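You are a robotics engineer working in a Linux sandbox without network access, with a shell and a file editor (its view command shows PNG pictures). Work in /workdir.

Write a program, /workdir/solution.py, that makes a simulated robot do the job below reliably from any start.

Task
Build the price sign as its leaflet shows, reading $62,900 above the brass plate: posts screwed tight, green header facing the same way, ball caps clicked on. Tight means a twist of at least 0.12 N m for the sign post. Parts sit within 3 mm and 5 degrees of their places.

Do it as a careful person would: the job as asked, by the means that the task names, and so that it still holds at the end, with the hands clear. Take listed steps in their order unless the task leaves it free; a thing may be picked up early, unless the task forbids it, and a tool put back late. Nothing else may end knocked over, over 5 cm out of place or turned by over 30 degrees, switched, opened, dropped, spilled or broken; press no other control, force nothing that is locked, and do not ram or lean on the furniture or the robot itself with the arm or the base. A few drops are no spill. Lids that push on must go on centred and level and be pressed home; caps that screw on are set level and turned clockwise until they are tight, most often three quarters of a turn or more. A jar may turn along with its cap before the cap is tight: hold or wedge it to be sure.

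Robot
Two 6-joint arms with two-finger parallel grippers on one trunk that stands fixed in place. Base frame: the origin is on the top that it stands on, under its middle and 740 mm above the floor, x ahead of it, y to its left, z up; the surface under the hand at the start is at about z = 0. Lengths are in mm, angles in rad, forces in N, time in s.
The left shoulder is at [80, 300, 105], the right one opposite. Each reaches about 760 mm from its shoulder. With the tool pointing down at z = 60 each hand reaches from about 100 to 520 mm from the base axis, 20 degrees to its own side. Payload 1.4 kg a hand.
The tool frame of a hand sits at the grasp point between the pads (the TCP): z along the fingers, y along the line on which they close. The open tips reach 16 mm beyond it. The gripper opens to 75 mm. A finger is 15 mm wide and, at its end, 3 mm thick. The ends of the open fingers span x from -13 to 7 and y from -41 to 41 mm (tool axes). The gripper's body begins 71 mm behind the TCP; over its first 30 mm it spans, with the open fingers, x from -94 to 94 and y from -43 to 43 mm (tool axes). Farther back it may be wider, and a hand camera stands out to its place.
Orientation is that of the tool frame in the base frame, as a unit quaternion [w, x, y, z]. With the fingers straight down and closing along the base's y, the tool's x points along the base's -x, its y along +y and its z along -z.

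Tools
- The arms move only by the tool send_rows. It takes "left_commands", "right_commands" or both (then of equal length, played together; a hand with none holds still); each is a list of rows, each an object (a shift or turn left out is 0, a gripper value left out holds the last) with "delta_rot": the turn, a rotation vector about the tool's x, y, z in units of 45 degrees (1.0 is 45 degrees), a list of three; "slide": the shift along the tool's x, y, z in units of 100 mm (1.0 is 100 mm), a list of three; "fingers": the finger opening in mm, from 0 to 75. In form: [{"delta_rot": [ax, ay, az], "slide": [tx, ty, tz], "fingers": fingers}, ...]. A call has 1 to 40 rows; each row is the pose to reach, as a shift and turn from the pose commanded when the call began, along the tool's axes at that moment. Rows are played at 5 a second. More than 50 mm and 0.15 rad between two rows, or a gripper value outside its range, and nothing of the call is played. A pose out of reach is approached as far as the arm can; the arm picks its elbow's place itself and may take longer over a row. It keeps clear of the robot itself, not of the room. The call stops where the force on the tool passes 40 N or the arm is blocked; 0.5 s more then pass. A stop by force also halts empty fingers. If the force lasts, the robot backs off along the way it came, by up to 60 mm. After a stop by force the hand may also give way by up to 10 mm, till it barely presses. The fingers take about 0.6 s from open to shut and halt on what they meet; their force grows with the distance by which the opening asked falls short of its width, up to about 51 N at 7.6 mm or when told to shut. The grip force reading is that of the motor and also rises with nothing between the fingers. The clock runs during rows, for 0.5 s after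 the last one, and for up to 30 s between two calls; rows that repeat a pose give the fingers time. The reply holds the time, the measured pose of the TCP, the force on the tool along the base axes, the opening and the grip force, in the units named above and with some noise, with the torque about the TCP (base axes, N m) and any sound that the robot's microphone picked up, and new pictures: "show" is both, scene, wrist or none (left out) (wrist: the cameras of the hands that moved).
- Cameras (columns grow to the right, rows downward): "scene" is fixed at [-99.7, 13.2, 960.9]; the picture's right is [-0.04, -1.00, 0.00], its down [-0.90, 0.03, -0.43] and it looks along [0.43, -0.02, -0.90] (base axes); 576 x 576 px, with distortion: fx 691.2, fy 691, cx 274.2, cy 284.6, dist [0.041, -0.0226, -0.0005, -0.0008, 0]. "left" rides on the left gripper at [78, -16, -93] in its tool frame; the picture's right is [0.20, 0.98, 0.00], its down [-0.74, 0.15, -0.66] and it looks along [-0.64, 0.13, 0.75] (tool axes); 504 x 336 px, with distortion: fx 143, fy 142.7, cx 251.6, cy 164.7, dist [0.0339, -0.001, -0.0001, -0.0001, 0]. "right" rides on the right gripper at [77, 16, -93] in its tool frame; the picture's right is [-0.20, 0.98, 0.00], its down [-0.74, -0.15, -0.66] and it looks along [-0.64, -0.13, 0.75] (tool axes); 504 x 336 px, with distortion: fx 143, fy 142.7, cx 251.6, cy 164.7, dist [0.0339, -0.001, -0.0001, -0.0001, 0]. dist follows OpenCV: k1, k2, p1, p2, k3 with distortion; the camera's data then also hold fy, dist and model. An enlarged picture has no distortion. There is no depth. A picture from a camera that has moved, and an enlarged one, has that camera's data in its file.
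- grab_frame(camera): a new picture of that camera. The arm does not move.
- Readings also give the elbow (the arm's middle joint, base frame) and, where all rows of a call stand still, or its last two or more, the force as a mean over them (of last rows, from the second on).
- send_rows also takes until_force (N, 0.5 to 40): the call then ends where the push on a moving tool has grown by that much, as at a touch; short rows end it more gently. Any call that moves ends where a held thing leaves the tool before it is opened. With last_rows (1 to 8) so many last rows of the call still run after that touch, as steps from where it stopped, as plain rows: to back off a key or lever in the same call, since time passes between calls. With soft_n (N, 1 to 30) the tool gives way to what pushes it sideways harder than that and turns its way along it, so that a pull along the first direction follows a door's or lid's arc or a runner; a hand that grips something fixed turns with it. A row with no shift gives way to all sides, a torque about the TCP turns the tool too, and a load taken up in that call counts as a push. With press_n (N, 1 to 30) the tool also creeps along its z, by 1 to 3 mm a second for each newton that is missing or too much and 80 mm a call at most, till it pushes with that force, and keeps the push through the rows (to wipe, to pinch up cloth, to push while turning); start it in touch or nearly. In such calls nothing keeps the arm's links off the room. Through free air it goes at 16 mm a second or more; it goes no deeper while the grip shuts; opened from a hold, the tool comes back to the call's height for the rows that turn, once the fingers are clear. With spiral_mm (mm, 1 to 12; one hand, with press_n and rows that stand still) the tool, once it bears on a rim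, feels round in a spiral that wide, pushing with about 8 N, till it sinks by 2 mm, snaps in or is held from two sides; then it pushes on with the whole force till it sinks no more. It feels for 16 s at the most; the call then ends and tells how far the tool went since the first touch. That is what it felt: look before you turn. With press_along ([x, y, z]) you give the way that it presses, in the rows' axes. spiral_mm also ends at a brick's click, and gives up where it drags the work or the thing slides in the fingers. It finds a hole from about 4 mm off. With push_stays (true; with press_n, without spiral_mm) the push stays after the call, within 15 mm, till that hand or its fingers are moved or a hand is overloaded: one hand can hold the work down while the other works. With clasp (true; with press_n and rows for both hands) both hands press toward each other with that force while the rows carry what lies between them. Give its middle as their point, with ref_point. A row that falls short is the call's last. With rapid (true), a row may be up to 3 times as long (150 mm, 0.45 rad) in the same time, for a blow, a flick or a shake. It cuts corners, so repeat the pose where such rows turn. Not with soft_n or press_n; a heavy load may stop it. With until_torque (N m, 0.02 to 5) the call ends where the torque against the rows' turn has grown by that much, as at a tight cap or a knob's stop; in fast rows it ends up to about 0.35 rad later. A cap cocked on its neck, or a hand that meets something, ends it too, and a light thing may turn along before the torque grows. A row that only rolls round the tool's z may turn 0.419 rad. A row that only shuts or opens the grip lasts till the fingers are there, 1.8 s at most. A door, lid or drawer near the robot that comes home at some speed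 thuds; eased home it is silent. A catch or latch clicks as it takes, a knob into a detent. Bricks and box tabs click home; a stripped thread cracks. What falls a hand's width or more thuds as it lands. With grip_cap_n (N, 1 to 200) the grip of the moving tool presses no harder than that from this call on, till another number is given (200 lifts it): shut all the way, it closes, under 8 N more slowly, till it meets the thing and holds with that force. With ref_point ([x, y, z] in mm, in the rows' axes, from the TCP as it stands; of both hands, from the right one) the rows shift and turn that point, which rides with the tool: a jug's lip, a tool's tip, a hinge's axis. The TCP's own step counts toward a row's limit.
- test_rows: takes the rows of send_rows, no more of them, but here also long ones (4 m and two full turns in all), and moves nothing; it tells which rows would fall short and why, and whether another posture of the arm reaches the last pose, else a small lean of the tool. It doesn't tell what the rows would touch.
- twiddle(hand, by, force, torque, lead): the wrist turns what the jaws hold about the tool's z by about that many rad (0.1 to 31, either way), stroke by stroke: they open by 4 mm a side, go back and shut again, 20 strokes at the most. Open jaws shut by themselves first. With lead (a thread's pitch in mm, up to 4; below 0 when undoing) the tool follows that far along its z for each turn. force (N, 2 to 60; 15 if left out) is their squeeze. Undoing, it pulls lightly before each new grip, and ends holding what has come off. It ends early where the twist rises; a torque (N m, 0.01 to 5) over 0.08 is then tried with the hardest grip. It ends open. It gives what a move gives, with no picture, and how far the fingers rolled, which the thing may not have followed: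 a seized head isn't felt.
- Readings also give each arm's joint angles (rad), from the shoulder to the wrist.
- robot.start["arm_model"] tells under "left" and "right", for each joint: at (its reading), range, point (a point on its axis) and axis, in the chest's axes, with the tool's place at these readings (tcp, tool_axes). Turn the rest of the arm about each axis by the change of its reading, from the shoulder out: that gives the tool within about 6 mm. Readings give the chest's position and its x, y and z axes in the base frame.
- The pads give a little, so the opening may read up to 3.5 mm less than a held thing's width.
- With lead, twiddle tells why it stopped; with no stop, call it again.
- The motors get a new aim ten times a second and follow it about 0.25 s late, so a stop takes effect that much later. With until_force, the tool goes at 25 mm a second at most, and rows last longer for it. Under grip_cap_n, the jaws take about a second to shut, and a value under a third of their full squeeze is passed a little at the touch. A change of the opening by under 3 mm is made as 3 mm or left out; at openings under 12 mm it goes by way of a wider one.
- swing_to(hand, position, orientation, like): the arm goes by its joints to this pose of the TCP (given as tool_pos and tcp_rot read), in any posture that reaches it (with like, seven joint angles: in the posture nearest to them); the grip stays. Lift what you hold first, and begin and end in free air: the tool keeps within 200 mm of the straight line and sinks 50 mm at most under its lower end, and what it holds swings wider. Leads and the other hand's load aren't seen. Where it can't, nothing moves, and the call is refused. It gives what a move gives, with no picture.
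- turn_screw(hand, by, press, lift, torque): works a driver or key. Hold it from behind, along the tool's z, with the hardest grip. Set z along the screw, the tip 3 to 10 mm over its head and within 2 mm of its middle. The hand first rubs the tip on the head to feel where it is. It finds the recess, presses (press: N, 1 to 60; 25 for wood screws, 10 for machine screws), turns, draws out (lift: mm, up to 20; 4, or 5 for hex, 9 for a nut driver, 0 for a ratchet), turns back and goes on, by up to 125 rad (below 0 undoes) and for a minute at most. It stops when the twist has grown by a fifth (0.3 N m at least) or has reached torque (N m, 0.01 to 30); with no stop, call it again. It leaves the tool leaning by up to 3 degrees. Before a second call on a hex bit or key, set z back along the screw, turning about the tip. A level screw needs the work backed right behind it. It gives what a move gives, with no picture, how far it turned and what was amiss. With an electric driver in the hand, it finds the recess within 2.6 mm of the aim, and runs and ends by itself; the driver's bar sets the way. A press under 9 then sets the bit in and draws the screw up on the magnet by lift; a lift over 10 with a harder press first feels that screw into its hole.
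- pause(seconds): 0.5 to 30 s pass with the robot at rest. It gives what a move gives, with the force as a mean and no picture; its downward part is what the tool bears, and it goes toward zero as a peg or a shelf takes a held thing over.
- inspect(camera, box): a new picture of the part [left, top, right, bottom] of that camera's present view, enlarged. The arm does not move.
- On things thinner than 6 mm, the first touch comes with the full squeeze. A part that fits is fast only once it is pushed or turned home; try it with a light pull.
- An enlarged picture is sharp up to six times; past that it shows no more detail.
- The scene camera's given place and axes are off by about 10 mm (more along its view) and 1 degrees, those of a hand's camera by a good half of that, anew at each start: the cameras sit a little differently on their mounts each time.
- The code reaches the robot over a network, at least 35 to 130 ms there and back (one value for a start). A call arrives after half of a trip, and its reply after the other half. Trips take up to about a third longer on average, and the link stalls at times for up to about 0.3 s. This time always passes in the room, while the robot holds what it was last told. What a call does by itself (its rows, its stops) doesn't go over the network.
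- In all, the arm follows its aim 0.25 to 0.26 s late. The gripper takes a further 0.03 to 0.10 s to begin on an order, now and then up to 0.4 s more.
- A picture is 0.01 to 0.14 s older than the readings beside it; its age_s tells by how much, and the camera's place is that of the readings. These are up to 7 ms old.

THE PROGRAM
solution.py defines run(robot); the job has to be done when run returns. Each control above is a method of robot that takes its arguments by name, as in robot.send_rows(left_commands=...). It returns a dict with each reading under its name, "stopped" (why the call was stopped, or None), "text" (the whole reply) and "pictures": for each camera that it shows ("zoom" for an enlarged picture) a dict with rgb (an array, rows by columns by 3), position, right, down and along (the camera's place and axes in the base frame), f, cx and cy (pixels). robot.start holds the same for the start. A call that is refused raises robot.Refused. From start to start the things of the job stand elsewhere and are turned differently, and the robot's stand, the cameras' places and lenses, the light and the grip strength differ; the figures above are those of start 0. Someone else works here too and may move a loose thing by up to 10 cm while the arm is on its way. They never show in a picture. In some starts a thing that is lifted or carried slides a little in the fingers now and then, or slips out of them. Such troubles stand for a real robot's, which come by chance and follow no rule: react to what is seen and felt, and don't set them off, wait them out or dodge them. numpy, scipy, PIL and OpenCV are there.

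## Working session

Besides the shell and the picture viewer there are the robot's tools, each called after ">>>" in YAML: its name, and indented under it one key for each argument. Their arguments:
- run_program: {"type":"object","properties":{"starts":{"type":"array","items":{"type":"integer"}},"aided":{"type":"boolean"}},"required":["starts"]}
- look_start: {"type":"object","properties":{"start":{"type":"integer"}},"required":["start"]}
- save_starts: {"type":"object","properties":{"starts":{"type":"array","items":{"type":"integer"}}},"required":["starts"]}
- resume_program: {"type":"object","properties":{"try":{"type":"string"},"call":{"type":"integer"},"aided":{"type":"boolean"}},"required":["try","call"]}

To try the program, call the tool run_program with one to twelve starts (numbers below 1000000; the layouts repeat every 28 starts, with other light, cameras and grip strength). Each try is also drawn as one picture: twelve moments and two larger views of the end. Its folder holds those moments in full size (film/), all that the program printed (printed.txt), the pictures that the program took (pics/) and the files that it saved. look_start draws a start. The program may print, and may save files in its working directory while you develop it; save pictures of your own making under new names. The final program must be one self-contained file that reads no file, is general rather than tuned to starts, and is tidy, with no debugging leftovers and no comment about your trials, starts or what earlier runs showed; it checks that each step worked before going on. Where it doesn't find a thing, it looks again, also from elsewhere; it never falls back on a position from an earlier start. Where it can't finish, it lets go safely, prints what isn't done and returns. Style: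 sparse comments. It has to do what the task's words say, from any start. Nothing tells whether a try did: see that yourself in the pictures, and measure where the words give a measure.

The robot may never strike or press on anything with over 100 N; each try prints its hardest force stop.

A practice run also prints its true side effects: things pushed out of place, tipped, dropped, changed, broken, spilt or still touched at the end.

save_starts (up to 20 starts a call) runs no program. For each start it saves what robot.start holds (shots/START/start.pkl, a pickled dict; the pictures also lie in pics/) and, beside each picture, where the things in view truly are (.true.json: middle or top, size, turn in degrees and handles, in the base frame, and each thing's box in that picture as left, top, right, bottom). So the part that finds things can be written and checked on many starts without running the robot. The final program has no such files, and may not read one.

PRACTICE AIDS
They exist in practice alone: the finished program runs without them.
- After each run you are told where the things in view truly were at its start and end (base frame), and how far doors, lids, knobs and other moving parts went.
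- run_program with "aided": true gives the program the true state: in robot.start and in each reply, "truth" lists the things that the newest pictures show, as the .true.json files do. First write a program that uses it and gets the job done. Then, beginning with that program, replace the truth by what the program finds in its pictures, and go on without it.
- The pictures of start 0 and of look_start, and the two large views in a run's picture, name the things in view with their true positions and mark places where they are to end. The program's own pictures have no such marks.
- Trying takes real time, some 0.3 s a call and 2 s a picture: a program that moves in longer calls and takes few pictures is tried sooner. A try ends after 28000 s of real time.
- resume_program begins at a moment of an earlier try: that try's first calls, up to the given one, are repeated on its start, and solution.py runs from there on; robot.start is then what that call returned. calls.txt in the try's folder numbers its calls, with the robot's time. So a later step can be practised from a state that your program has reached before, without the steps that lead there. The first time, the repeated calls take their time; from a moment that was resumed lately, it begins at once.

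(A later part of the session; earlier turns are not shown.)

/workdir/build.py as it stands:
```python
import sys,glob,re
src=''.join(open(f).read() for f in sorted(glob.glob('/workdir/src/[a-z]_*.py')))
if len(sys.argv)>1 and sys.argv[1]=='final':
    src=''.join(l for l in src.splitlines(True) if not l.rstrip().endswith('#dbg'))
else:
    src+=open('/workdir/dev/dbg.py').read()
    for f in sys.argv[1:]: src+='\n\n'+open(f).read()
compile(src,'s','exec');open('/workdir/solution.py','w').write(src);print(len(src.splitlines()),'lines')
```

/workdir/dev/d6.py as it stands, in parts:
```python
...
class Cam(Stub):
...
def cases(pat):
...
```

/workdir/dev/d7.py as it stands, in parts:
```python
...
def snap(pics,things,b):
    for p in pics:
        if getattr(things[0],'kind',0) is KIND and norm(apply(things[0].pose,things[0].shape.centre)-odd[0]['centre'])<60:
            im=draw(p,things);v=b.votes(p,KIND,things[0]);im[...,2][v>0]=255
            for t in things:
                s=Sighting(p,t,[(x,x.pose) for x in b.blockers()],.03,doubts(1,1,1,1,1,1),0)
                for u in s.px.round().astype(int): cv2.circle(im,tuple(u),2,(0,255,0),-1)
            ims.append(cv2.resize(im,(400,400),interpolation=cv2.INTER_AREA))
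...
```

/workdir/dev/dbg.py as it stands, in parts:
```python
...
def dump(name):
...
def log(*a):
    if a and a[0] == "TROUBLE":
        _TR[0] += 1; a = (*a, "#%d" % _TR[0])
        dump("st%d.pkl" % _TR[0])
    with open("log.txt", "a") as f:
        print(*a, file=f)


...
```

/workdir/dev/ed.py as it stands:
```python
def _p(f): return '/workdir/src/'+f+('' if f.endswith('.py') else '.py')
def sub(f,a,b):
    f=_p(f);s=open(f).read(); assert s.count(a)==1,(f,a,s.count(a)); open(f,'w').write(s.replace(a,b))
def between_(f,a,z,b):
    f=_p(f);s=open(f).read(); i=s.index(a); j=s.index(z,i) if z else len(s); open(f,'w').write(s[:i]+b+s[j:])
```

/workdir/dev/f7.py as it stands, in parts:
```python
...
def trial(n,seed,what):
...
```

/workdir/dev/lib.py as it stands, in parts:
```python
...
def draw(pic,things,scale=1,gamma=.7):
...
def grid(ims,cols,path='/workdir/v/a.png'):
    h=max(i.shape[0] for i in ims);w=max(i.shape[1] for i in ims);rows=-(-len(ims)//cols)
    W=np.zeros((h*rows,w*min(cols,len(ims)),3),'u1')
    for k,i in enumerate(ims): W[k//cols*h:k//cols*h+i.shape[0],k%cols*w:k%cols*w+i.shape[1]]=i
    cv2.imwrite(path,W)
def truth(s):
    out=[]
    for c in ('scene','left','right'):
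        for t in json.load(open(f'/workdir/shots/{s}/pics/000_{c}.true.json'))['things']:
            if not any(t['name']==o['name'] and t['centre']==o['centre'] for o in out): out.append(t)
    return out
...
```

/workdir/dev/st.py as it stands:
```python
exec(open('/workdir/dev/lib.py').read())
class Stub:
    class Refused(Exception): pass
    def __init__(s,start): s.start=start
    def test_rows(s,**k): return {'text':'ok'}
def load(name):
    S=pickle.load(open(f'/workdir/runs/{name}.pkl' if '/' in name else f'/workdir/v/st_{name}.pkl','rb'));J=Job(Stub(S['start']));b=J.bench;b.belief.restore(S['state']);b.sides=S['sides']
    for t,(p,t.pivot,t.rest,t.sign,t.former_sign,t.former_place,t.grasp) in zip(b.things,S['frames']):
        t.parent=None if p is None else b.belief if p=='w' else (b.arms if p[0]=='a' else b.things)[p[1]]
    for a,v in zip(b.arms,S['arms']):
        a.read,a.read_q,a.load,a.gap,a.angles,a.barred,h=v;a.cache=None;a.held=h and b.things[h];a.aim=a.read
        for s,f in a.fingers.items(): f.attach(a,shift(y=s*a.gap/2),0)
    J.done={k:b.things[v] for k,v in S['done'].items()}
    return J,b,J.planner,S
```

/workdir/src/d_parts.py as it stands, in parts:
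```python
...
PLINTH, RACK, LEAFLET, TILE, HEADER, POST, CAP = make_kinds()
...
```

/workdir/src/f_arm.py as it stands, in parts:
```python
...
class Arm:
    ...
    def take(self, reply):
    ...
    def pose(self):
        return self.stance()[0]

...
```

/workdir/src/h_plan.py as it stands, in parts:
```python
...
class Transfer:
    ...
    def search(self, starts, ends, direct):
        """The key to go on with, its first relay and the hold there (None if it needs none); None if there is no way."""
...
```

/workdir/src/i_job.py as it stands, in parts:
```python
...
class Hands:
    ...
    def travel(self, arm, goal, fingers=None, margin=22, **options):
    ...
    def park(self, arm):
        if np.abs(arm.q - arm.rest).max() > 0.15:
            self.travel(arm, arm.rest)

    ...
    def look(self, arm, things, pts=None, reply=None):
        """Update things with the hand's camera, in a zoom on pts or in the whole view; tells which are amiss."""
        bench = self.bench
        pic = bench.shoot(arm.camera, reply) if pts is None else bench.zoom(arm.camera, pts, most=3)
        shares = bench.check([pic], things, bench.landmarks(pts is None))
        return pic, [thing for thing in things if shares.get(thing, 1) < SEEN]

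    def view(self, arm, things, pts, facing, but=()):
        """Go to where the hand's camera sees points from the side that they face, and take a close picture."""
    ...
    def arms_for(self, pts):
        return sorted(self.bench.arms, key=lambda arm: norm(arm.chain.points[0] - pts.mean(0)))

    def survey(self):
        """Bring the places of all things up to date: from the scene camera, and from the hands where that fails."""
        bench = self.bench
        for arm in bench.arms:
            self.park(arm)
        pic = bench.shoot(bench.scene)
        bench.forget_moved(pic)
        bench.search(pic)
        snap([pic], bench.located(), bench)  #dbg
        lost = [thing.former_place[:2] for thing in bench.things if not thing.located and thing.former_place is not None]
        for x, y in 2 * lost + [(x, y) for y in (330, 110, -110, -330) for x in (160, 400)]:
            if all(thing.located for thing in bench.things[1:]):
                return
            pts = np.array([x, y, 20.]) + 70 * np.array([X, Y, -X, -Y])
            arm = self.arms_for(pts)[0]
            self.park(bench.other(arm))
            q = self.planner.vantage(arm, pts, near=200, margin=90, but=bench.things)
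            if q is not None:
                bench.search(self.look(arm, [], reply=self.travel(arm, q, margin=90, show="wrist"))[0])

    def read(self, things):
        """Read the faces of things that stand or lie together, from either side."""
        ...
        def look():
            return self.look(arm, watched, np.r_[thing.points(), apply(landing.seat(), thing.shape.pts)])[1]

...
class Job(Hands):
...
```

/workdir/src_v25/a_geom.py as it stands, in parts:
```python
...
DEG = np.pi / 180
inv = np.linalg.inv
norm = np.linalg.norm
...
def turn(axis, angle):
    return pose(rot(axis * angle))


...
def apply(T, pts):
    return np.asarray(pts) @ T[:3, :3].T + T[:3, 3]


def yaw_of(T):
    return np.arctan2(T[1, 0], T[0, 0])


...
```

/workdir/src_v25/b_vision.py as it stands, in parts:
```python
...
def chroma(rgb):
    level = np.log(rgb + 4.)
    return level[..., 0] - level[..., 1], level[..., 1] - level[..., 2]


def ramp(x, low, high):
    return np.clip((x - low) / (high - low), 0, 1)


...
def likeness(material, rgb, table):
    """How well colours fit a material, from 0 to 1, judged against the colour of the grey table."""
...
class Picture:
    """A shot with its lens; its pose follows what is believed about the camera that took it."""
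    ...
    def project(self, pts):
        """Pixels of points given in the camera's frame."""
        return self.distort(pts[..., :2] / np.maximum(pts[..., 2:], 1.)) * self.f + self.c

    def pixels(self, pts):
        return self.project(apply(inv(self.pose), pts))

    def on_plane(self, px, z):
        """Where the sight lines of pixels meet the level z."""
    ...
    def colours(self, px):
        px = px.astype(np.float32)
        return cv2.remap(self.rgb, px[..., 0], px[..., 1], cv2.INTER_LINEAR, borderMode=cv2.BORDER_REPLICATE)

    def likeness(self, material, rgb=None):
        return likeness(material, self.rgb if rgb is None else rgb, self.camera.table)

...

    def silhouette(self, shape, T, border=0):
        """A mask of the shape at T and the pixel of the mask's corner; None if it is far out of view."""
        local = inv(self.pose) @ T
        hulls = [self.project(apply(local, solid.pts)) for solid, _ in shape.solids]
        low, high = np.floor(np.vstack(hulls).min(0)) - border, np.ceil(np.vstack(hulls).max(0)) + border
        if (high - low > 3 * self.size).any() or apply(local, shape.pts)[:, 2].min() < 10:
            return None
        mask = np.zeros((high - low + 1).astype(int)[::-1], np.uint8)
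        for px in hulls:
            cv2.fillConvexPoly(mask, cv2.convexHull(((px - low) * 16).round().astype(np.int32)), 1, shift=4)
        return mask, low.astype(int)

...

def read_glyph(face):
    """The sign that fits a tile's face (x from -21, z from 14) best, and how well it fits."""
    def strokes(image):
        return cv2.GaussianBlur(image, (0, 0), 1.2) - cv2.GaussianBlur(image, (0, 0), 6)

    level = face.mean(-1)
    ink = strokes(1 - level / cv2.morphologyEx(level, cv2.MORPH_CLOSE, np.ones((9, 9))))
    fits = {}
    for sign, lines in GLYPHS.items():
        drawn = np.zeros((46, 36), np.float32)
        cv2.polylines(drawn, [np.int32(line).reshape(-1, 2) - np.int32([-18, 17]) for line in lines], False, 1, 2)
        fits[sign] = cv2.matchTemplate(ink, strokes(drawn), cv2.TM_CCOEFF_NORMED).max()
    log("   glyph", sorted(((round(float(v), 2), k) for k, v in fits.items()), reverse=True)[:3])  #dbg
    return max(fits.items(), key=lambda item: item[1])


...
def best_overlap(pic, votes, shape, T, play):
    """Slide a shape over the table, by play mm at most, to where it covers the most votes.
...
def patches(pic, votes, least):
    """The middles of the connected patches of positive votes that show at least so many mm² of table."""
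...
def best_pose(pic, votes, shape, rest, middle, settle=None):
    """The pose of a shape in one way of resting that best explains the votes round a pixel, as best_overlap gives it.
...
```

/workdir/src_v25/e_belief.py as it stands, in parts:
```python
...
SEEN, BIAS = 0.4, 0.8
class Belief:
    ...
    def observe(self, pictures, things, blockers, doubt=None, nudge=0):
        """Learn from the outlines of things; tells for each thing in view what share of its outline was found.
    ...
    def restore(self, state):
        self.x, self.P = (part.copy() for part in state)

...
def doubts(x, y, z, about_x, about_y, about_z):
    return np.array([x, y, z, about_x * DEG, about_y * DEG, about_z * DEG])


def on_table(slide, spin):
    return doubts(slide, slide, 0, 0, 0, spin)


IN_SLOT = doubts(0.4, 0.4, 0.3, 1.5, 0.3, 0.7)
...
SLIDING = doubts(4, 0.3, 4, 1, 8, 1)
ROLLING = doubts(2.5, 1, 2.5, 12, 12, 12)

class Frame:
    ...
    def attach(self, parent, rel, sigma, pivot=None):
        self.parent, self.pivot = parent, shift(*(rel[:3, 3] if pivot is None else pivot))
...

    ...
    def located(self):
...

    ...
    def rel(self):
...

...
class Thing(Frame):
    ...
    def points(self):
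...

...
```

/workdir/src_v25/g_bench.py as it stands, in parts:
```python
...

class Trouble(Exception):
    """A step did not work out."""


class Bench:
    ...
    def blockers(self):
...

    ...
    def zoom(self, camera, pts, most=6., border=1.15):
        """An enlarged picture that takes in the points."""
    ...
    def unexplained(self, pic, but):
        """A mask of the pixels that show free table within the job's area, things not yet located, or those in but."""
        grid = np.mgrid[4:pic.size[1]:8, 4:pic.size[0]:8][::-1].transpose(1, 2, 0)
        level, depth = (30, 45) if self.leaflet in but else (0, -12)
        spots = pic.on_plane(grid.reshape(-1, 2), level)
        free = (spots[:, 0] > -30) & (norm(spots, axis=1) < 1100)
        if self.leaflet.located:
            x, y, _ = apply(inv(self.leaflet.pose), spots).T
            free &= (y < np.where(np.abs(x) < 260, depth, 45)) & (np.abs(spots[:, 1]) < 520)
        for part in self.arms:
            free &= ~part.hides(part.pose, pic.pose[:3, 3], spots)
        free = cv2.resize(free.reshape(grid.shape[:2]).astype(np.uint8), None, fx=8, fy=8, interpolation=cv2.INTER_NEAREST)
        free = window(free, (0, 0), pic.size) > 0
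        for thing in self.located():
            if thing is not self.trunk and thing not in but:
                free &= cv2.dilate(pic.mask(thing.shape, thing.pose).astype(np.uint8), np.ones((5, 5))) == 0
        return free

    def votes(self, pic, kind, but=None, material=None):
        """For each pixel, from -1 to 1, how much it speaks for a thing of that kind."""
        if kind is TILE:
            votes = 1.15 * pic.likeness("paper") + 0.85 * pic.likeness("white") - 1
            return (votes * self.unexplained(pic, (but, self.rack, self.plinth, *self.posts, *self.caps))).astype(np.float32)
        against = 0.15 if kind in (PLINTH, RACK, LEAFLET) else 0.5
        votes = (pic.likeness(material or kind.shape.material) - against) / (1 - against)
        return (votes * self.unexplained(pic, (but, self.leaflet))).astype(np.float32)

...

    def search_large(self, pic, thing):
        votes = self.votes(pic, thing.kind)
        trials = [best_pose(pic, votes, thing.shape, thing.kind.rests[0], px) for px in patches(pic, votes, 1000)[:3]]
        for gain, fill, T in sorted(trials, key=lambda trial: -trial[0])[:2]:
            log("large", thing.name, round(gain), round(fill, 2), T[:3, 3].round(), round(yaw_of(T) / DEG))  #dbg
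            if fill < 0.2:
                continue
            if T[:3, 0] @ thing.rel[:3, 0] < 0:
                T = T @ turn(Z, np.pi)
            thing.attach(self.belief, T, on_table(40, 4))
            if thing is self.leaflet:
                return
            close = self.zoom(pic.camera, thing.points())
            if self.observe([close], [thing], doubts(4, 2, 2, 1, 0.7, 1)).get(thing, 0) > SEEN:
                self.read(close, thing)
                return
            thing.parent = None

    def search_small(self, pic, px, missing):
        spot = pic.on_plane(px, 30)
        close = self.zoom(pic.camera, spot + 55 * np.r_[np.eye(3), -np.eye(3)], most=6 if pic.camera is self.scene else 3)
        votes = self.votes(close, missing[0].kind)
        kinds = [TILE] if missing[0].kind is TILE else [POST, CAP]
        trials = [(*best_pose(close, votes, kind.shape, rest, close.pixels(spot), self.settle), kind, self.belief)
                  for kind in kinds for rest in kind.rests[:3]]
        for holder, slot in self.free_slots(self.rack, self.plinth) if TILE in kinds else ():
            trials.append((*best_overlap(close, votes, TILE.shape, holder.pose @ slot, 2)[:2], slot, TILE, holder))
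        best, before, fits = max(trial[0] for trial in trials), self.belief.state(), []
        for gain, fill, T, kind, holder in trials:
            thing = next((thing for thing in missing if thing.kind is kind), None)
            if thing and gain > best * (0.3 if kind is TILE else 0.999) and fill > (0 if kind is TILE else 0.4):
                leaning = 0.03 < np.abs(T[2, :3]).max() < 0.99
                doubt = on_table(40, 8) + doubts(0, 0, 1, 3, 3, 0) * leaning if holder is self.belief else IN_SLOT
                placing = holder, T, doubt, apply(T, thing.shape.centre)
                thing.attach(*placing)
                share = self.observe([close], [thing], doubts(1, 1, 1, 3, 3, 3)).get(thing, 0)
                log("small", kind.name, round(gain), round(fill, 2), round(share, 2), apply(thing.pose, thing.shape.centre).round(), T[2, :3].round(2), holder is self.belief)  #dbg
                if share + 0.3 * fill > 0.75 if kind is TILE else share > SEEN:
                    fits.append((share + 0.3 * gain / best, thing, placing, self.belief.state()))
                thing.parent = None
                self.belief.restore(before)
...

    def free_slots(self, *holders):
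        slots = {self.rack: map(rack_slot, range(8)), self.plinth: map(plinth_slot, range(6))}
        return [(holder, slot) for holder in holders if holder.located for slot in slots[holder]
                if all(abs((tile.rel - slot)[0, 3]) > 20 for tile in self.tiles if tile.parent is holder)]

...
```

View /workdir/v/a.png

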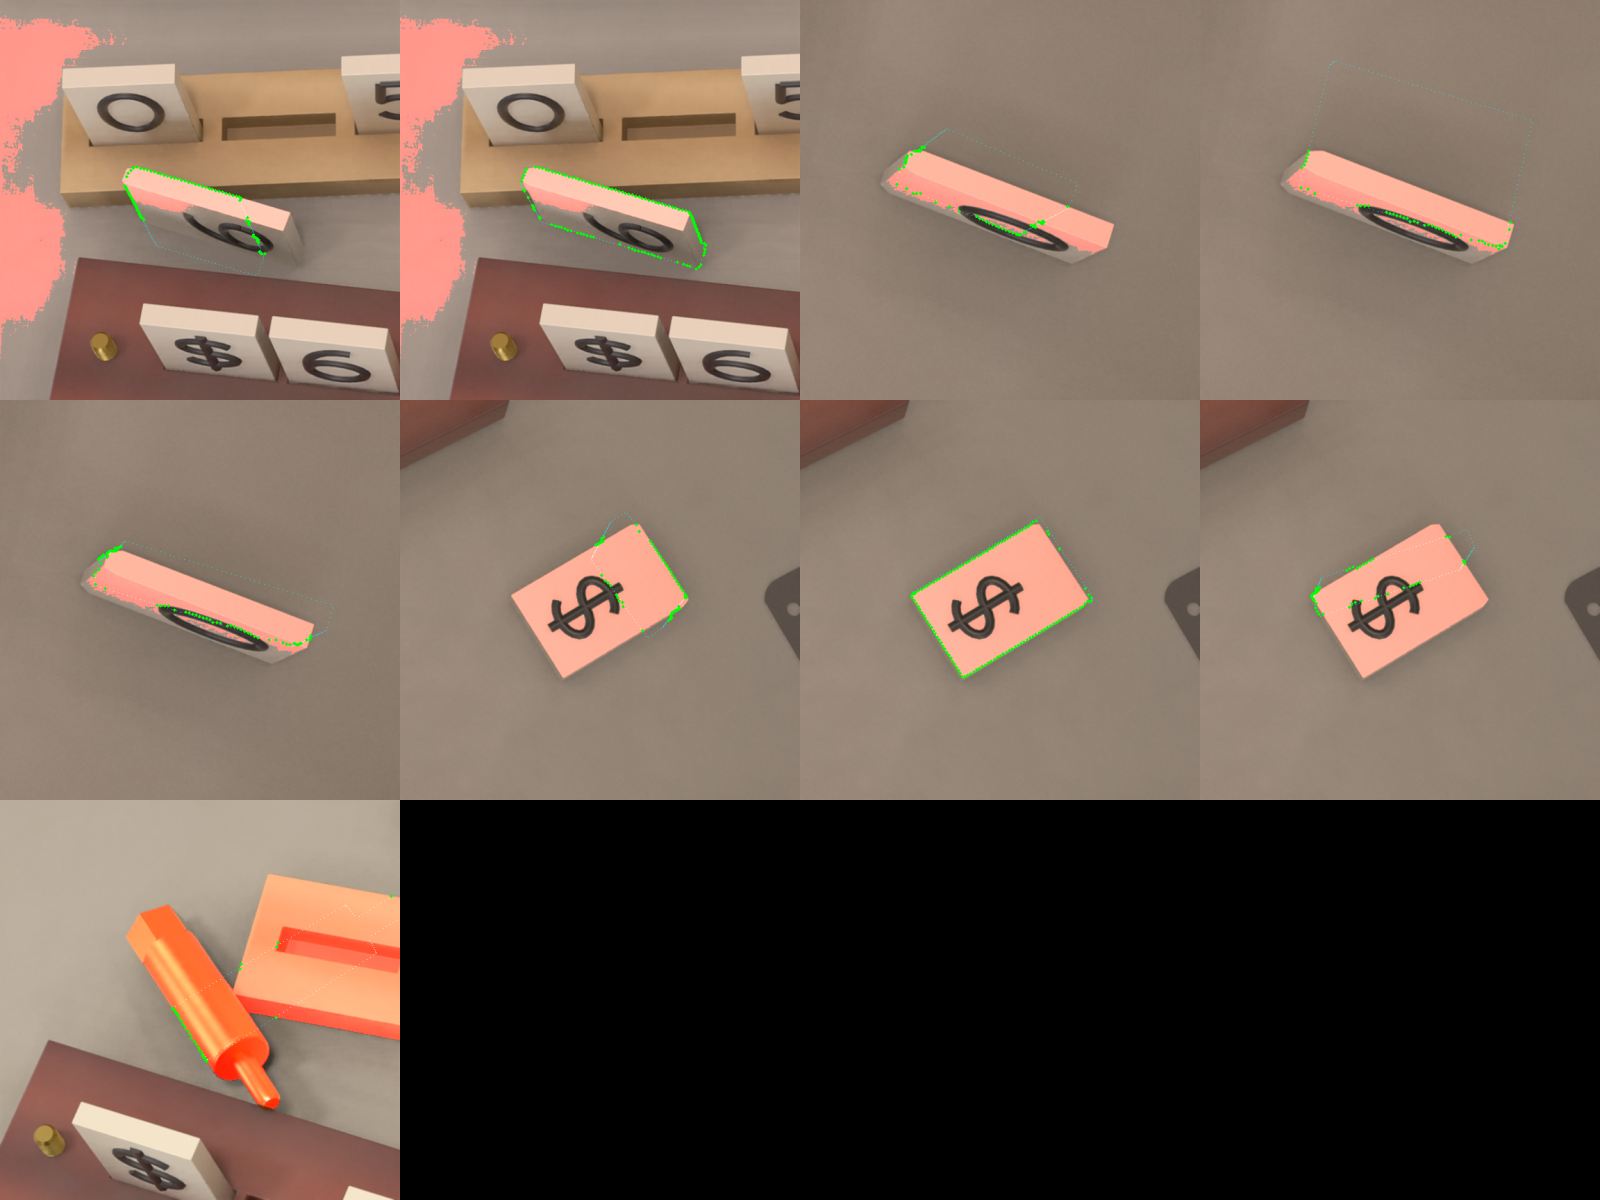

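```bash
cd /workdir && cp -r src src_v26 && python3 - <<'EOF'
exec(open('/workdir/dev/ed.py').read())
sub('g_bench','''            votes = 1.15 * pic.likeness("paper") + 0.85 * pic.likeness("white") - 1
''','''            stroke = int(2.5 * pic.f[0] / pic.pose[2, 3]) * 2 + 1
            blank = cv2.morphologyEx(pic.rgb, cv2.MORPH_CLOSE, np.ones((stroke, stroke)))
            light = np.maximum(pic.likeness("paper", blank), ramp(blank.mean(-1) / (pic.rgb.mean(-1) + 4), 1.4, 1.8))
            votes = (1.15 * light + 0.85) * pic.likeness("white", blank) - 1
''')
between_('g_bench','    def search_large(self','    def free_slots(self','''    def search_large(self, pic, thing):
        votes = self.votes(pic, thing.kind)
        trials = [best_pose(pic, votes, thing.shape, rest, px)
                  for px in patches(pic, votes, 1000)[:3] for rest in thing.kind.rests]
        for gain, fill, T in sorted(trials, key=lambda trial: -trial[0])[:2]:
            log("large", thing.name, round(gain), round(fill, 2), T[:3, 3].round(), round(yaw_of(T) / DEG))  #dbg
            if fill < 0.2:
                continue
            if T[:3, 0] @ thing.rel[:3, 0] < 0:
                T = T @ turn(Z, np.pi)
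            thing.attach(self.belief, T, on_table(40, 4) + LEANING * (T[2, 2] < 0.9))
            if thing is self.leaflet:
                return
            close = self.zoom(pic.camera, thing.points())
            if self.observe([close], [thing], doubts(4, 2, 2, 1, 0.7, 1)).get(thing, 0) > SEEN:
                self.read(close, thing)
                return
            thing.parent = None

    def search_small(self, pic, px, missing):
        spot = pic.on_plane(px, 30)
        close = self.zoom(pic.camera, spot + 55 * AROUND, most=6 if pic.camera is self.scene else 3)
        guesses = self.guesses(close, spot, [TILE] if missing[0].kind is TILE else [POST, CAP])
        self.adopt(missing, guesses, [close], self.blockers())

    def guesses(self, pic, spot, kinds, but=None):
        """Poses near a spot that would explain a close picture, each with its merit and what it rests on."""
        votes = self.votes(pic, kinds[0], but)
        trials = [(*best_pose(pic, votes, kind.shape, rest, pic.pixels(spot), kind is not HEADER and self.settle), kind, self.belief)
                  for kind in kinds for rest in kind.rests[:3]]
        for holder, slot in self.free_slots(self.rack, self.plinth, but=but) if TILE in kinds else ():
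            trials.append((*best_overlap(pic, votes, TILE.shape, holder.pose @ slot, 2)[:2], slot, TILE, holder))
        best = max(1, *(trial[0] for trial in trials))
        return [Guess(kind, holder, T, gain / best, pic) for gain, fill, T, kind, holder in trials
                if (gain > 0.3 * best if kind is TILE else fill > 0.25 and gain > best * (0.999 if len(kinds) > 1 else 0.6))]

    def adopt(self, missing, guesses, pictures, blockers):
        """Give one of the missing things the guessed pose whose outline fits the pictures best, if one fits the last."""
        belief, before, fits = self.belief, self.belief.state(), []
        for guess, leaning in itertools.product(guesses, (0, 1)):
            thing, loose = next((thing for thing in missing if thing.kind is guess.kind), None), guess.holder is belief
            if not thing or leaning and not (loose and thing.former_place is not None):
                continue
            tilted = 0.03 < np.abs(guess.pose[2, :3]).max() < 0.98
            doubt = on_table(40, 8) + LEANING * max(leaning, 0.2 * tilted) if loose else IN_SLOT
            placing = guess.holder, guess.pose, doubt, apply(guess.pose, thing.shape.centre)
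            thing.attach(*placing)
            shares = {pic: belief.observe([pic], [thing], blockers, doubts(1, 1, 1, 3, 3, 3) if pic is guess.pic else None).get(thing, 0)
                      for pic in sorted(pictures, key=lambda pic: pic is not guess.pic)}
            log("small", thing.name, leaning, round(guess.merit, 2), [round(float(shares[p]), 2) for p in pictures], apply(thing.pose, thing.shape.centre).round(), thing.pose[2, :3].round(2), loose)  #dbg
            if shares[pictures[-1]] > SEEN + 0.1 * (thing.kind is TILE):
                fits.append((np.mean(list(shares.values())) + 0.2 * guess.merit - 0.12 * leaning, thing, placing, belief.state()))
            thing.parent = thing.sign = None
            belief.restore(before)
        if fits:
            _, thing, placing, state = max(fits, key=lambda fit: fit[0])
            thing.attach(*placing)
            belief.restore(state)
            snap(pictures, [thing], self)  #dbg
            for pic in pictures:
                if not thing.sign:
                    self.read(pic, thing)

''')
sub('g_bench','''    def free_slots(self, *holders):''','''    def free_slots(self, *holders, but=None):''')
sub('g_bench','''for tile in self.tiles if tile.parent is holder)]''','''for tile in self.tiles if tile.parent is holder and tile is not but)]''')
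sub('g_bench','''class Trouble(Exception):''','''Guess = namedtuple("Guess", "kind holder pose merit pic")
AROUND = np.r_[np.eye(3), -np.eye(3)]


class Trouble(Exception):''')
sub('e_belief','''ROLLING =''','''LEANING = doubts(0, 0, 10, 12, 12, 0)
ROLLING =''')
sub('i_job','''    def survey(self):''','''    def examine(self, thing):
        """Fit a thing anew that has turned up after it was lost, to close views from two sides."""
        bench, spot = self.bench, apply(thing.pose, thing.shape.centre)
        pts = apply(thing.pose, thing.shape.pts + 18 * np.sign(thing.shape.pts - thing.shape.centre))
        for arm in bench.arms:
            self.park(arm)
        far = bench.zoom(bench.scene, pts)
        guesses = bench.guesses(far, spot, [thing.kind], thing)
        for arm in self.arms_for(pts):
            if not arm.held and (near := self.view(arm, [], pts, Z, bench.things)):
                guesses += bench.guesses(near, spot, [thing.kind], thing)
                guesses.append(Guess(thing.kind, thing.parent, thing.rel, 1, far))
                return bench.adopt([thing], guesses, [far, near], bench.located())

    def seek(self, pic):
        lost = [thing for thing in self.bench.things if thing.kind.grasps and thing.former_place is not None and not thing.parent]
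        self.bench.search(pic)
        for thing in lost:
            if thing.located:
                self.examine(thing)

    def survey(self):''')
sub('i_job','''        bench.search(pic)
        snap([pic], bench.located(), bench)  #dbg
''','''        self.seek(pic)
''')
sub('i_job','''                bench.search(self.look(arm, [], reply=self.travel(arm, q, margin=90, show="wrist"))[0])''','''                self.seek(self.look(arm, [], reply=self.travel(arm, q, margin=90, show="wrist"))[0])''')
EOF
python3 build.py; export OMP_NUM_THREADS=1 OPENBLAS_NUM_THREADS=1; timeout 560 python3 dev/d6.py 025 . 2>&1 | cut -c1-160 | sed 's/TRUE \[\(.*\)\] FOUND/\1 →/'
```

```text
2463 lines
142/1 tile ([302.0, -18.0, 5.0], 90) → [299. -16.   3.] [-0.22  0.97  0.02] off 4.3 None  1
142/5 tile ([317.0, 140.0, 21.0], 90) → [314. 144.   9.] [-1.   -0.01  0.02] off 12.6 9  1
142/6 tile ([309.0, 26.0, 18.0], 92) → [305.  28.  13.] [ 0.12 -0.99 -0.1 ] off 6.9 0  1
142/10 header ([451.0, 26.0, 11.0], 100) → [444.  30.   7.] [-0.01 -0.95 -0.31] off 8.8 heading  0
145/1 tile ([226.0, -259.0, 21.0], 90) → [ 220. -261.   21.] [-1.  0. -0.] off 5.8 6  1
145/2 tile ([286.0, 211.0, 5.0], 90) → [283. 215.  -1.] [-0.02 -0.99  0.14] off 8.1 9  1
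145/3 tile ([217.0, -273.0, 21.0], 90) → [ 213. -274.   21.] [-1.  0.  0.] off 3.6 None  1
145/4 header TRUE [([484.0, 15.0, 23.0], 79)]  0
150/1 tile ([195.0, 660.0, 221.0], 23) → [541. 191.   9.] [-0.02  0.98 -0.21] off 620.9 None made 1
150/2 tile ([328.0, 9.0, 14.0], 73) → [327.  10.  13.] [-0.04 -0.95  0.3 ] off 1.2 $  1
150/3 tile ([122.0, -136.0, 5.0], 90) → [ 123. -140.  -10.] [ 0.04 -0.99  0.1 ] off 15.0 $  1
150/4 tile ([308.0, -141.0, 13.0], 90) → [ 308. -141.    9.] [ 0.37 -0.92  0.14] off 4.5 6  1
150/5 tile ([274.0, 40.0, 47.0], 90) → [276.  41.  47.] [1. 0. 0.] off 2.1 2  1
150/9 tile ([310.0, -3.0, 5.0], 90), ([249.0, 39.0, 31.0], 90) → [249.  41.  30.] [-0.  1. -0.] off 2.0 None  1
150/11 tile ([310.0, -3.0, 5.0], 90), ([149.0, -117.0, 5.0], 90) → [ 154. -121.  -16.] [-0.04  1.    0.04] off 22.0 None  1
150/13 tile ([193.0, -20.0, 5.0], 90) → [197. -20.  -5.] [-0.01  1.   -0.01] off 10.9 None  1
150/21 post ([420.0, -318.0, 11.0], 90) → [ 417. -311.   21.] [-1.    0.02 -0.06] off 12.3 None  1
157/1 tile ([477.0, -103.0, 18.0], 114) → [ 481. -105.    4.] [ 0. -1. -0.] off 14.6 6  1
157/5 tile TRUE [([189.0, 666.0, 223.0], 25), ([477.0, -103.0, 18.0], 114)] made 3
157/6 tile ([348.0, 28.0, 21.0], 90), ([477.0, -103.0, 18.0], 114) → [349.  28.  19.] [-0.01 -1.   -0.04] off 2.4 2  1
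157/8 post TRUE [([335.0, 244.0, 20.0], 78)]  2
163/1 tile ([287.0, -3.0, 5.0], 90) → [283.   1.   4.] [ 0. -1. -0.] off 5.9 $  1
```

```bash
cd /workdir && python3 - <<'EOF'
exec(open('/workdir/dev/ed.py').read())
sub('g_bench','''            if shares[pictures[-1]] > SEEN + 0.1 * (thing.kind is TILE):
                fits.append((np.mean(list(shares.values())) + 0.2 * guess.merit - 0.12 * leaning, thing, placing, belief.state()))
''','''            if shares[pictures[-1]] > SEEN + 0.05 and (not leaning or thing.points()[:, 2].min() > -4):
                score = np.mean(list(shares.values())) + 0.2 * guess.merit - 0.4 * leaning / len(pictures) ** 2
                fits.append((score, thing, placing, belief.state()))
''')
EOF
cat > dev/d8.py <<'EOF'
exec(open('/workdir/dev/d6.py').read().split("if __name__")[0])
for name,J,b,t,pic,tr in cases('025_start145'):
    if t.kind is HEADER:
        px=pic.pixels(np.array([[484,15+y,23+z] for y in (-100,-50,60,100) for z in (0,)]+[[462,15+y,20] for y in(-100,0,100)],float));c=pic.colours(px[None])[0]
        print(c,np.array(chroma(c)).T-np.array(chroma(b.scene.table)),b.scene.table,pic.likeness('green',c))
        v=b.votes(pic,HEADER);im=draw(pic,[b.leaflet,b.rack]);m=im.copy();m[v>0]=(0,255,0);m[v==0]//=2
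        grid([cv2.resize(x[100:400,130:430],(600,600)) for x in(im,m)],2)
EOF
python3 dev/d8.py
```

```text
[[ 61.83  63.26  48.35]
 [ 91.3   84.41  64.11]
 [ 62.46  64.38  49.72]
 [111.53  99.81  79.59]
 [ 60.12  58.06  44.84]
 [ 95.    86.1   68.33]
 [ 62.78  64.83  48.99]] [[-0.18  0.1 ]
 [-0.09  0.11]
 [-0.19  0.09]
 [-0.06  0.06]
 [-0.13  0.09]
 [-0.07  0.07]
 [-0.19  0.11]] [116.5   98.44  83.78] [0.94 0.23 0.96 0.   0.48 0.   1.  ]
```

View /workdir/v/a.png

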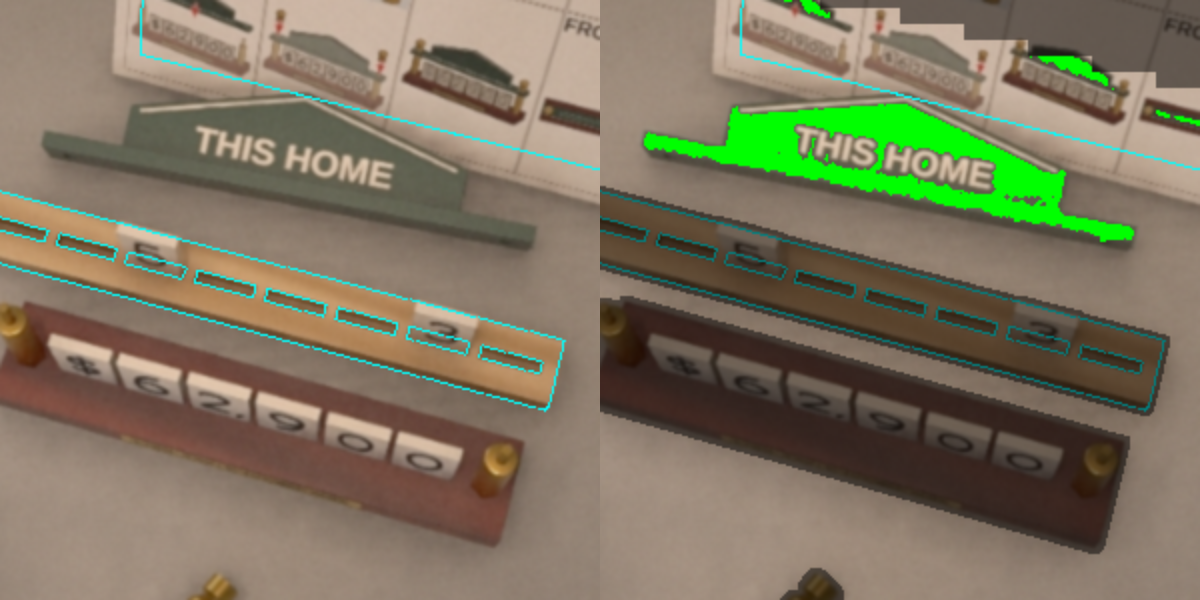

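```bash
cd /workdir && python3 - <<'EOF'
exec(open('/workdir/dev/ed.py').read())
sub('g_bench','''against = 0.15 if kind in (PLINTH, RACK, LEAFLET) else 0.5''','''against = 0.5 if kind.round else 0.25 if kind is HEADER else 0.15''')
EOF
export OMP_NUM_THREADS=1 OPENBLAS_NUM_THREADS=1; python3 dev/d6.py 025 "header" v | cut -c1-150; head -c 1500 dev/ev.py; ls shots | wc -l; grep -l "shots" dev/*.py | tr '\n' ' '
```

```text
      large header 4575 0.67 [405.  30.  18.] 89
142/10 header TRUE [([451.0, 26.0, 11.0], 100)] FOUND [444.  30.   7.] [-0.01 -0.95 -0.31] off 8.8 heading  0
      large header 2808 0.31 [446.  15.  18.] 93
145/4 header TRUE [([484.0, 15.0, 23.0], 79)] FOUND [483.  16.  14.] [-0.04 -0.98 -0.19] off 9.4 heading  0
# ev.py run a b name : per call truth of a named thing near the hand
exec(open('/workdir/dev/lib.py').read())
run=sys.argv[1];s,R=records(run);a,b=int(sys.argv[2]),int(sys.argv[3]);name=sys.argv[4]
for i,(n,k,r) in enumerate(R[:b]):
    if i+1<a or n!='send_rows' or not isinstance(r,dict): continue
    side='left' if 'left_commands' in k else 'right'
    p=np.array(r[side+'_tool_pos'])
    c=sorted([t for t in r.get('truth') or [] if name in t['name']],key=lambda t:norm(t['centre']-p))[:1]
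    pl=[t for t in r.get('truth') or [] if t['name']=='sign plinth']
    print(i+1,len(k[side+'_commands']),k.get('until_force',''),p,np.round(r[side+'_wrist_force']),r[side+'_finger_gap'],r.get('heard',''),*[(t['centre'],t['tilt']) for t in c],*[t['centre'][:2] for t in pl])
28
dev/fake.py dev/lib.py dev/t1.py dev/t10.py dev/t12.py dev/t13.py dev/t15.py dev/t16.py dev/t2.py 
```

```bash
cd /workdir && cat > dev/d9.py <<'EOF'
# first survey of all recorded runs
exec(open('/workdir/dev/d6.py').read().split("if __name__")[0])
def first(run):
    p=f'/workdir/v/d9_{run}.pkl'
    if os.path.exists(p): return pickle.load(open(p,'rb'))
    f=open(f'/workdir/runs/{run}/rec.pkl','rb');st=pickle.load(f);last=wide=None;zs=[];out=None
    try:
      for _ in range(60):
        n,k,r=pickle.load(f)
        if wide:
            if n!='inspect': out=st,{**last,**wide},zs;break
            zs.append(r['pictures']['zoom'])
        elif n=='send_rows': last=r
        elif n=='grab_frame' and k['camera']=='scene' and last: wide=r
    except Exception: pass
    pickle.dump(out,open(p,'wb'));return out
runs={int(d.split('start')[1].split('_')[0]):os.path.basename(d) for d in sorted(glob.glob('/workdir/runs/0[12]*')) if os.path.exists(d+'/rec.pkl')}
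for n,run in list(runs.items())[int(sys.argv[1])::2]:
    o=first(run)
    if not o: continue
    st,reply,zs=o;R=Cam(st);J=Job(R);b=J.bench;R.wide=reply['pictures']['scene'];R.zooms=zs;R.cam=b.scene;R.made=False
    for a in b.arms: a.take(reply)
    b.search(Picture(R.wide,b.scene));tr=reply.get('truth') or truth(n%28);bad=[]
    for t in (b.plinth,b.header,*b.posts,*b.caps):
        if not t.located: bad.append('no '+t.name);continue
        d=min(norm((apply(t.pose,t.shape.centre)-x['centre'])[:2]) for x in tr if t.name in x['name'])
        if d>42 or t.kind is not CAP and t.pose[2,2]<.99 or t.kind is CAP and t.pose[2,2]>.3: bad.append((t.name,round(d),t.pose[2,2].round(2)))
    print(n,bad if bad else '',b.header.sign and '' ,end=' | ',flush=True)
EOF
export OMP_NUM_THREADS=1 OPENBLAS_NUM_THREADS=1; (timeout 500 python3 dev/d9.py 0 > /tmp/fa.out 2>&1 &); timeout 500 python3 dev/d9.py 1; sleep 8; echo; cat /tmp/fa.out
```

```text
1   | 12   | 20   | 3   | 29   | 33   | 40   | 48   | 56   | 59 ['no post']  | 67   | 76   | 101 [('post', 67, np.float64(-0.02))]  | 108   | 85   | 87 ['no post']  | 112   | 115   | 124   | 134   | 142   | 150   | 157 [('post', 63, np.float64(-0.02))]  | 
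7   | 10   | 16   | 24   | 5   | 31   | 34   | 44   | 52   | 57   | 62 ['no cap']  | 68   | 80   | 104   | 84   | 86   | 96   | 113   | 121   | 132   | 136   | 145   | 153 ['no cap']  | 
```

```bash
cd /workdir && cat > dev/d10.py <<'EOF'
s=open('/workdir/dev/d9.py').read();exec(s.split("for n,run in")[0])
log=lambda *a:print('     ',*a) if a[0] in('small',) else None
ims=[]
for n in eval(sys.argv[1]):
    st,reply,zs=first(runs[n]);R=Cam(st);J=Job(R);b=J.bench;R.wide=reply['pictures']['scene'];R.zooms=zs;R.cam=b.scene;R.made=False
    for a in b.arms: a.take(reply)
    pic=Picture(R.wide,b.scene);b.search(pic);print(n,runs[n],R.made,[(x['name'],x['centre']) for x in reply.get('truth') or truth(n%28) if 'post' in x['name'] or 'cap' in x['name']]);ims.append(draw(pic,b.located()[:-1]))
grid(ims,3)
EOF
python3 dev/d10.py "[101,157,87]" | cut -c1-200; grep -h "^small\|^large" runs/025_start157/log.txt | head -9 | cut -c1-100
```

```text
      small cap 0 1.0 [0.95] [ 347. -273.   12.] [-1.    0.    0.09] True
      small post 0 1.0 [0.77] [361. 311.  46.] [0. 0. 1.] True
      small cap 0 1.0 [0.94] [479. 306.  12.] [-1.    0.    0.09] True
      small post 0 1.0 [0.46] [ 344. -141.   26.] [-0.6   0.8  -0.02] True
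101 021_start101 False [('sign post', [354.0, 313.0, 47.0]), ('sign post', [293.0, -185.0, 47.0]), ('ball cap', [473.0, 310.0, 12.0]), ('ball cap', [341.0, -270.0, 12.0])]
      small post 0 1.0 [0.81] [355. 316.  46.] [0. 0. 1.] True
      small cap 0 1.0 [0.97] [ 339. -268.   12.] [-1.    0.    0.09] True
      small cap 0 1.0 [0.96] [473. 312.  12.] [-1.    0.    0.09] True
      small post 0 1.0 [0.51] [ 334. -137.   26.] [-0.6   0.8  -0.02] True
157 025_start157 False [('sign post', [354.0, 313.0, 47.0]), ('sign post', [293.0, -185.0, 47.0]), ('ball cap', [473.0, 310.0, 12.0]), ('ball cap', [341.0, -270.0, 12.0])]
      small cap 0 1.0 [0.91] [ 377. -410.   12.] [-1.    0.    0.09] True
      small cap 0 1.0 [0.93] [444. 241.  12.] [-1.    0.    0.09] True
      small post 0 1.0 [0.85] [303. 143.  46.] [0. 0. 1.] True
87 021_start87 False [('sign post', [307.0, 144.0, 47.0]), ('sign post', [221.0, -407.0, 47.0]), ('ball cap', [449.0, 239.0, 12.0]), ('ball cap', [375.0, -409.0, 12.0])]
large leaflet 34156 0.55 [499. -12.   0.] -88
large plinth 12732 0.92 [256. 121.  -0.] 81
large rack 5168 0.49 [364.  27.   0.] 88
large header 5398 0.77 [433.  18.   0.] 88
small post 17411 0.93 0.81 [355. 316.  46.] [0. 0. 1.] True
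small cap 13466 0.95 0.97 [ 339. -268.   12.] [-1.    0.    0.09] True
small cap 11766 0.95 0.96 [473. 312.  12.] [-1.    0.    0.09] True
small post 23640 0.78 0.51 [ 334. -137.   26.] [-0.6   0.8  -0.02] True
small post 26959 0.9 0.07 [ 344. -143.   26.] [-0.89  0.45 -0.01] True
```

View /workdir/v/a.png

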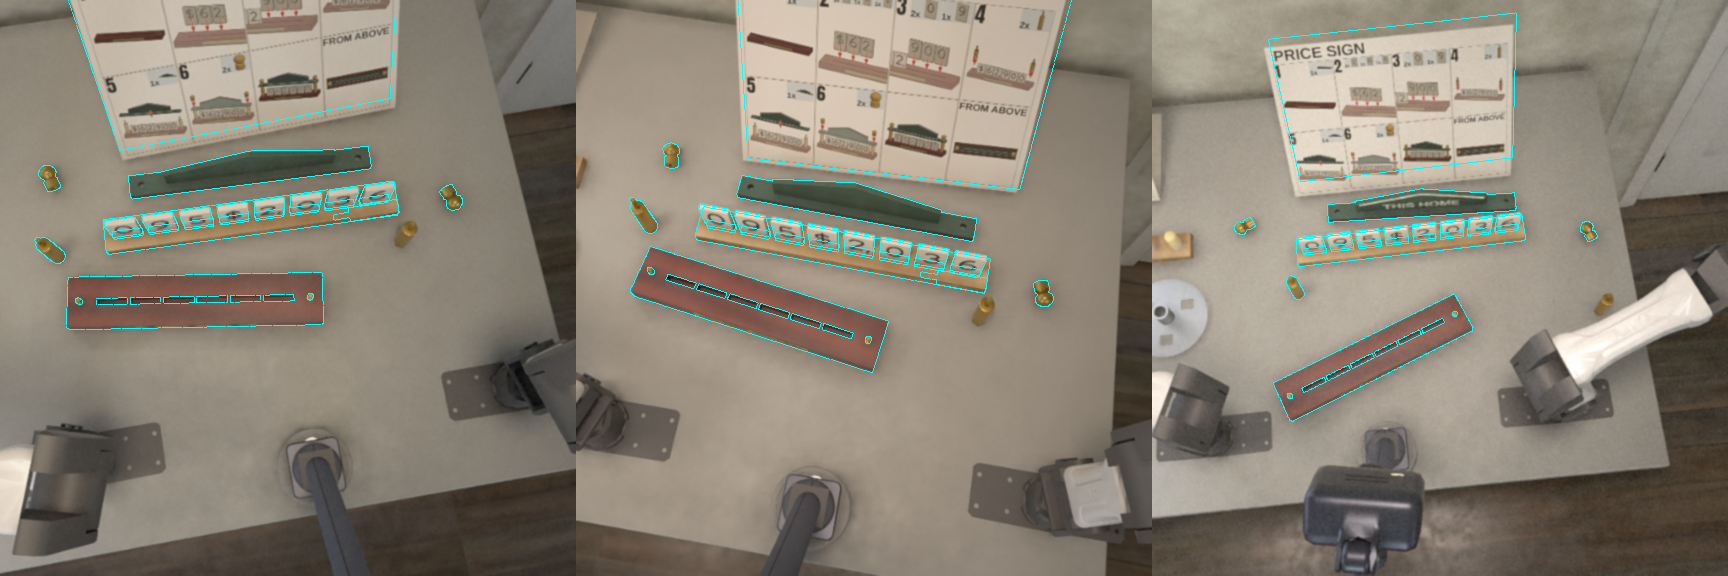

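```bash
cd /workdir && python3 - <<'EOF'
exec(open('/workdir/dev/ed.py').read())
between_('b_vision','    def silhouette(self','def read_glyph','''    def silhouette(self, shape, T):
        """A mask of the shape at T and the pixel of the mask's corner; None if it is far out of view."""
        local = inv(self.pose) @ T
        hulls = [self.project(apply(local, solid.pts)) for solid, _ in shape.solids]
        low, high = np.floor(np.vstack(hulls).min(0)), np.ceil(np.vstack(hulls).max(0))
        if (high - low > 3 * self.size).any() or apply(local, shape.pts)[:, 2].min() < 10:
            return None
        return painted([px - low for px in hulls], (high - low + 1).astype(int)), low.astype(int)

    def mask(self, shape, T):
        local = inv(self.pose) @ T
        frames = [apply(local, np.vstack(np.linspace(solid.edges[:, 0], solid.edges[:, 1], 9))) for solid, _ in shape.solids]
        return painted([self.project(pts[pts[:, 2] > 10]) for pts in frames], self.size)


def painted(groups, size):
    """A mask of the convex hulls of groups of pixels."""
    mask = np.zeros(size[::-1], np.uint8)
    for px in filter(len, groups):
        cv2.fillConvexPoly(mask, cv2.convexHull((np.clip(px, -9000, 9000) * 16).round().astype(np.int32)), 1, shift=4)
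    return mask


''')
sub('g_bench','pic.mask(thing.shape, thing.pose).astype(np.uint8)','pic.mask(thing.shape, thing.pose)')
EOF
grep -n "border\b" src/*.py | head; export OMP_NUM_THREADS=1 OPENBLAS_NUM_THREADS=1; (timeout 500 python3 dev/d9.py 0 > /tmp/fa.out 2>&1 &); timeout 500 python3 dev/d9.py 1; sleep 8; echo; cat /tmp/fa.out; echo;  python3 dev/d10.py "[59,62,153]" | cut -c1-200
```

```text
src/g_bench.py:50:    def zoom(self, camera, pts, most=6., border=1.15):
src/g_bench.py:54:        half = size * np.clip((border * np.ptp(px, axis=0) / size).max(), 1 / most, 0.99) / 2
src/i_job.py:99:        self.bench.observe([self.bench.zoom(arm.camera, np.vstack([f.points() for f in fingers]), border=1.4)], fingers)
1   | 12   | 20   | 3   | 29   | 33   | 40   | 48   | 56   | 59 ['no post']  | 67   | 76   | 101   | 108   | 85   | 87 ['no post']  | 112   | 115   | 124   | 134   | 142   | 150   | 157   | 
7   | 10   | 16   | 24   | 5   | 31   | 34   | 44   | 52   | 57   | 62   | 68   | 80   | 104   | 84   | 86   | 96   | 113   | 121   | 132   | 136   | 145   | 
      small post 0 1.0 [0.87] [292. 133.  46.] [0. 0. 1.] True
      small cap 0 1.0 [0.89] [ 366. -420.   12.] [-1.    0.    0.09] True
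      small cap 0 1.0 [0.97] [432. 229.  12.] [-1.    0.    0.09] True
59 020_start59 False [('sign post', [307.0, 144.0, 47.0]), ('sign post', [221.0, -407.0, 47.0]), ('ball cap', [449.0, 239.0, 12.0]), ('ball cap', [375.0, -409.0, 12.0])]
      small post 0 1.0 [0.78] [ 371. -229.   46.] [0. 0. 1.] True
      small cap 0 1.0 [0.95] [268. 219.  12.] [-1.    0.    0.09] True
      small cap 0 1.0 [0.91] [ 155. -139.   12.] [-1.    0.    0.09] True
      small post 0 1.0 [0.73] [246. 154.  46.] [0. 0. 1.] True
62 020_start62 False [('sign post', [244.0, 150.0, 47.0]), ('sign post', [365.0, -233.0, 47.0]), ('ball cap', [268.0, 215.0, 12.0]), ('ball cap', [151.0, -140.0, 12.0])]
      small post 0 1.0 [0.79] [239. 295.  46.] [0. 0. 1.] True
      small post 0 1.0 [0.84] [ 331. -242.   46.] [0. 0. 1.] True
      small cap 0 1.0 [0.98] [  45. -140.   12.] [-1.    0.    0.09] True
      small cap 0 1.0 [0.0] [99. 65. 12.] [-1.    0.    0.09] True
153 025_start153 False [('sign post', [230.0, 298.0, 47.0]), ('sign post', [335.0, -234.0, 47.0]), ('ball cap', [97.0, 66.0, 12.0]), ('ball cap', [48.0, -140.0, 12.0])]
```

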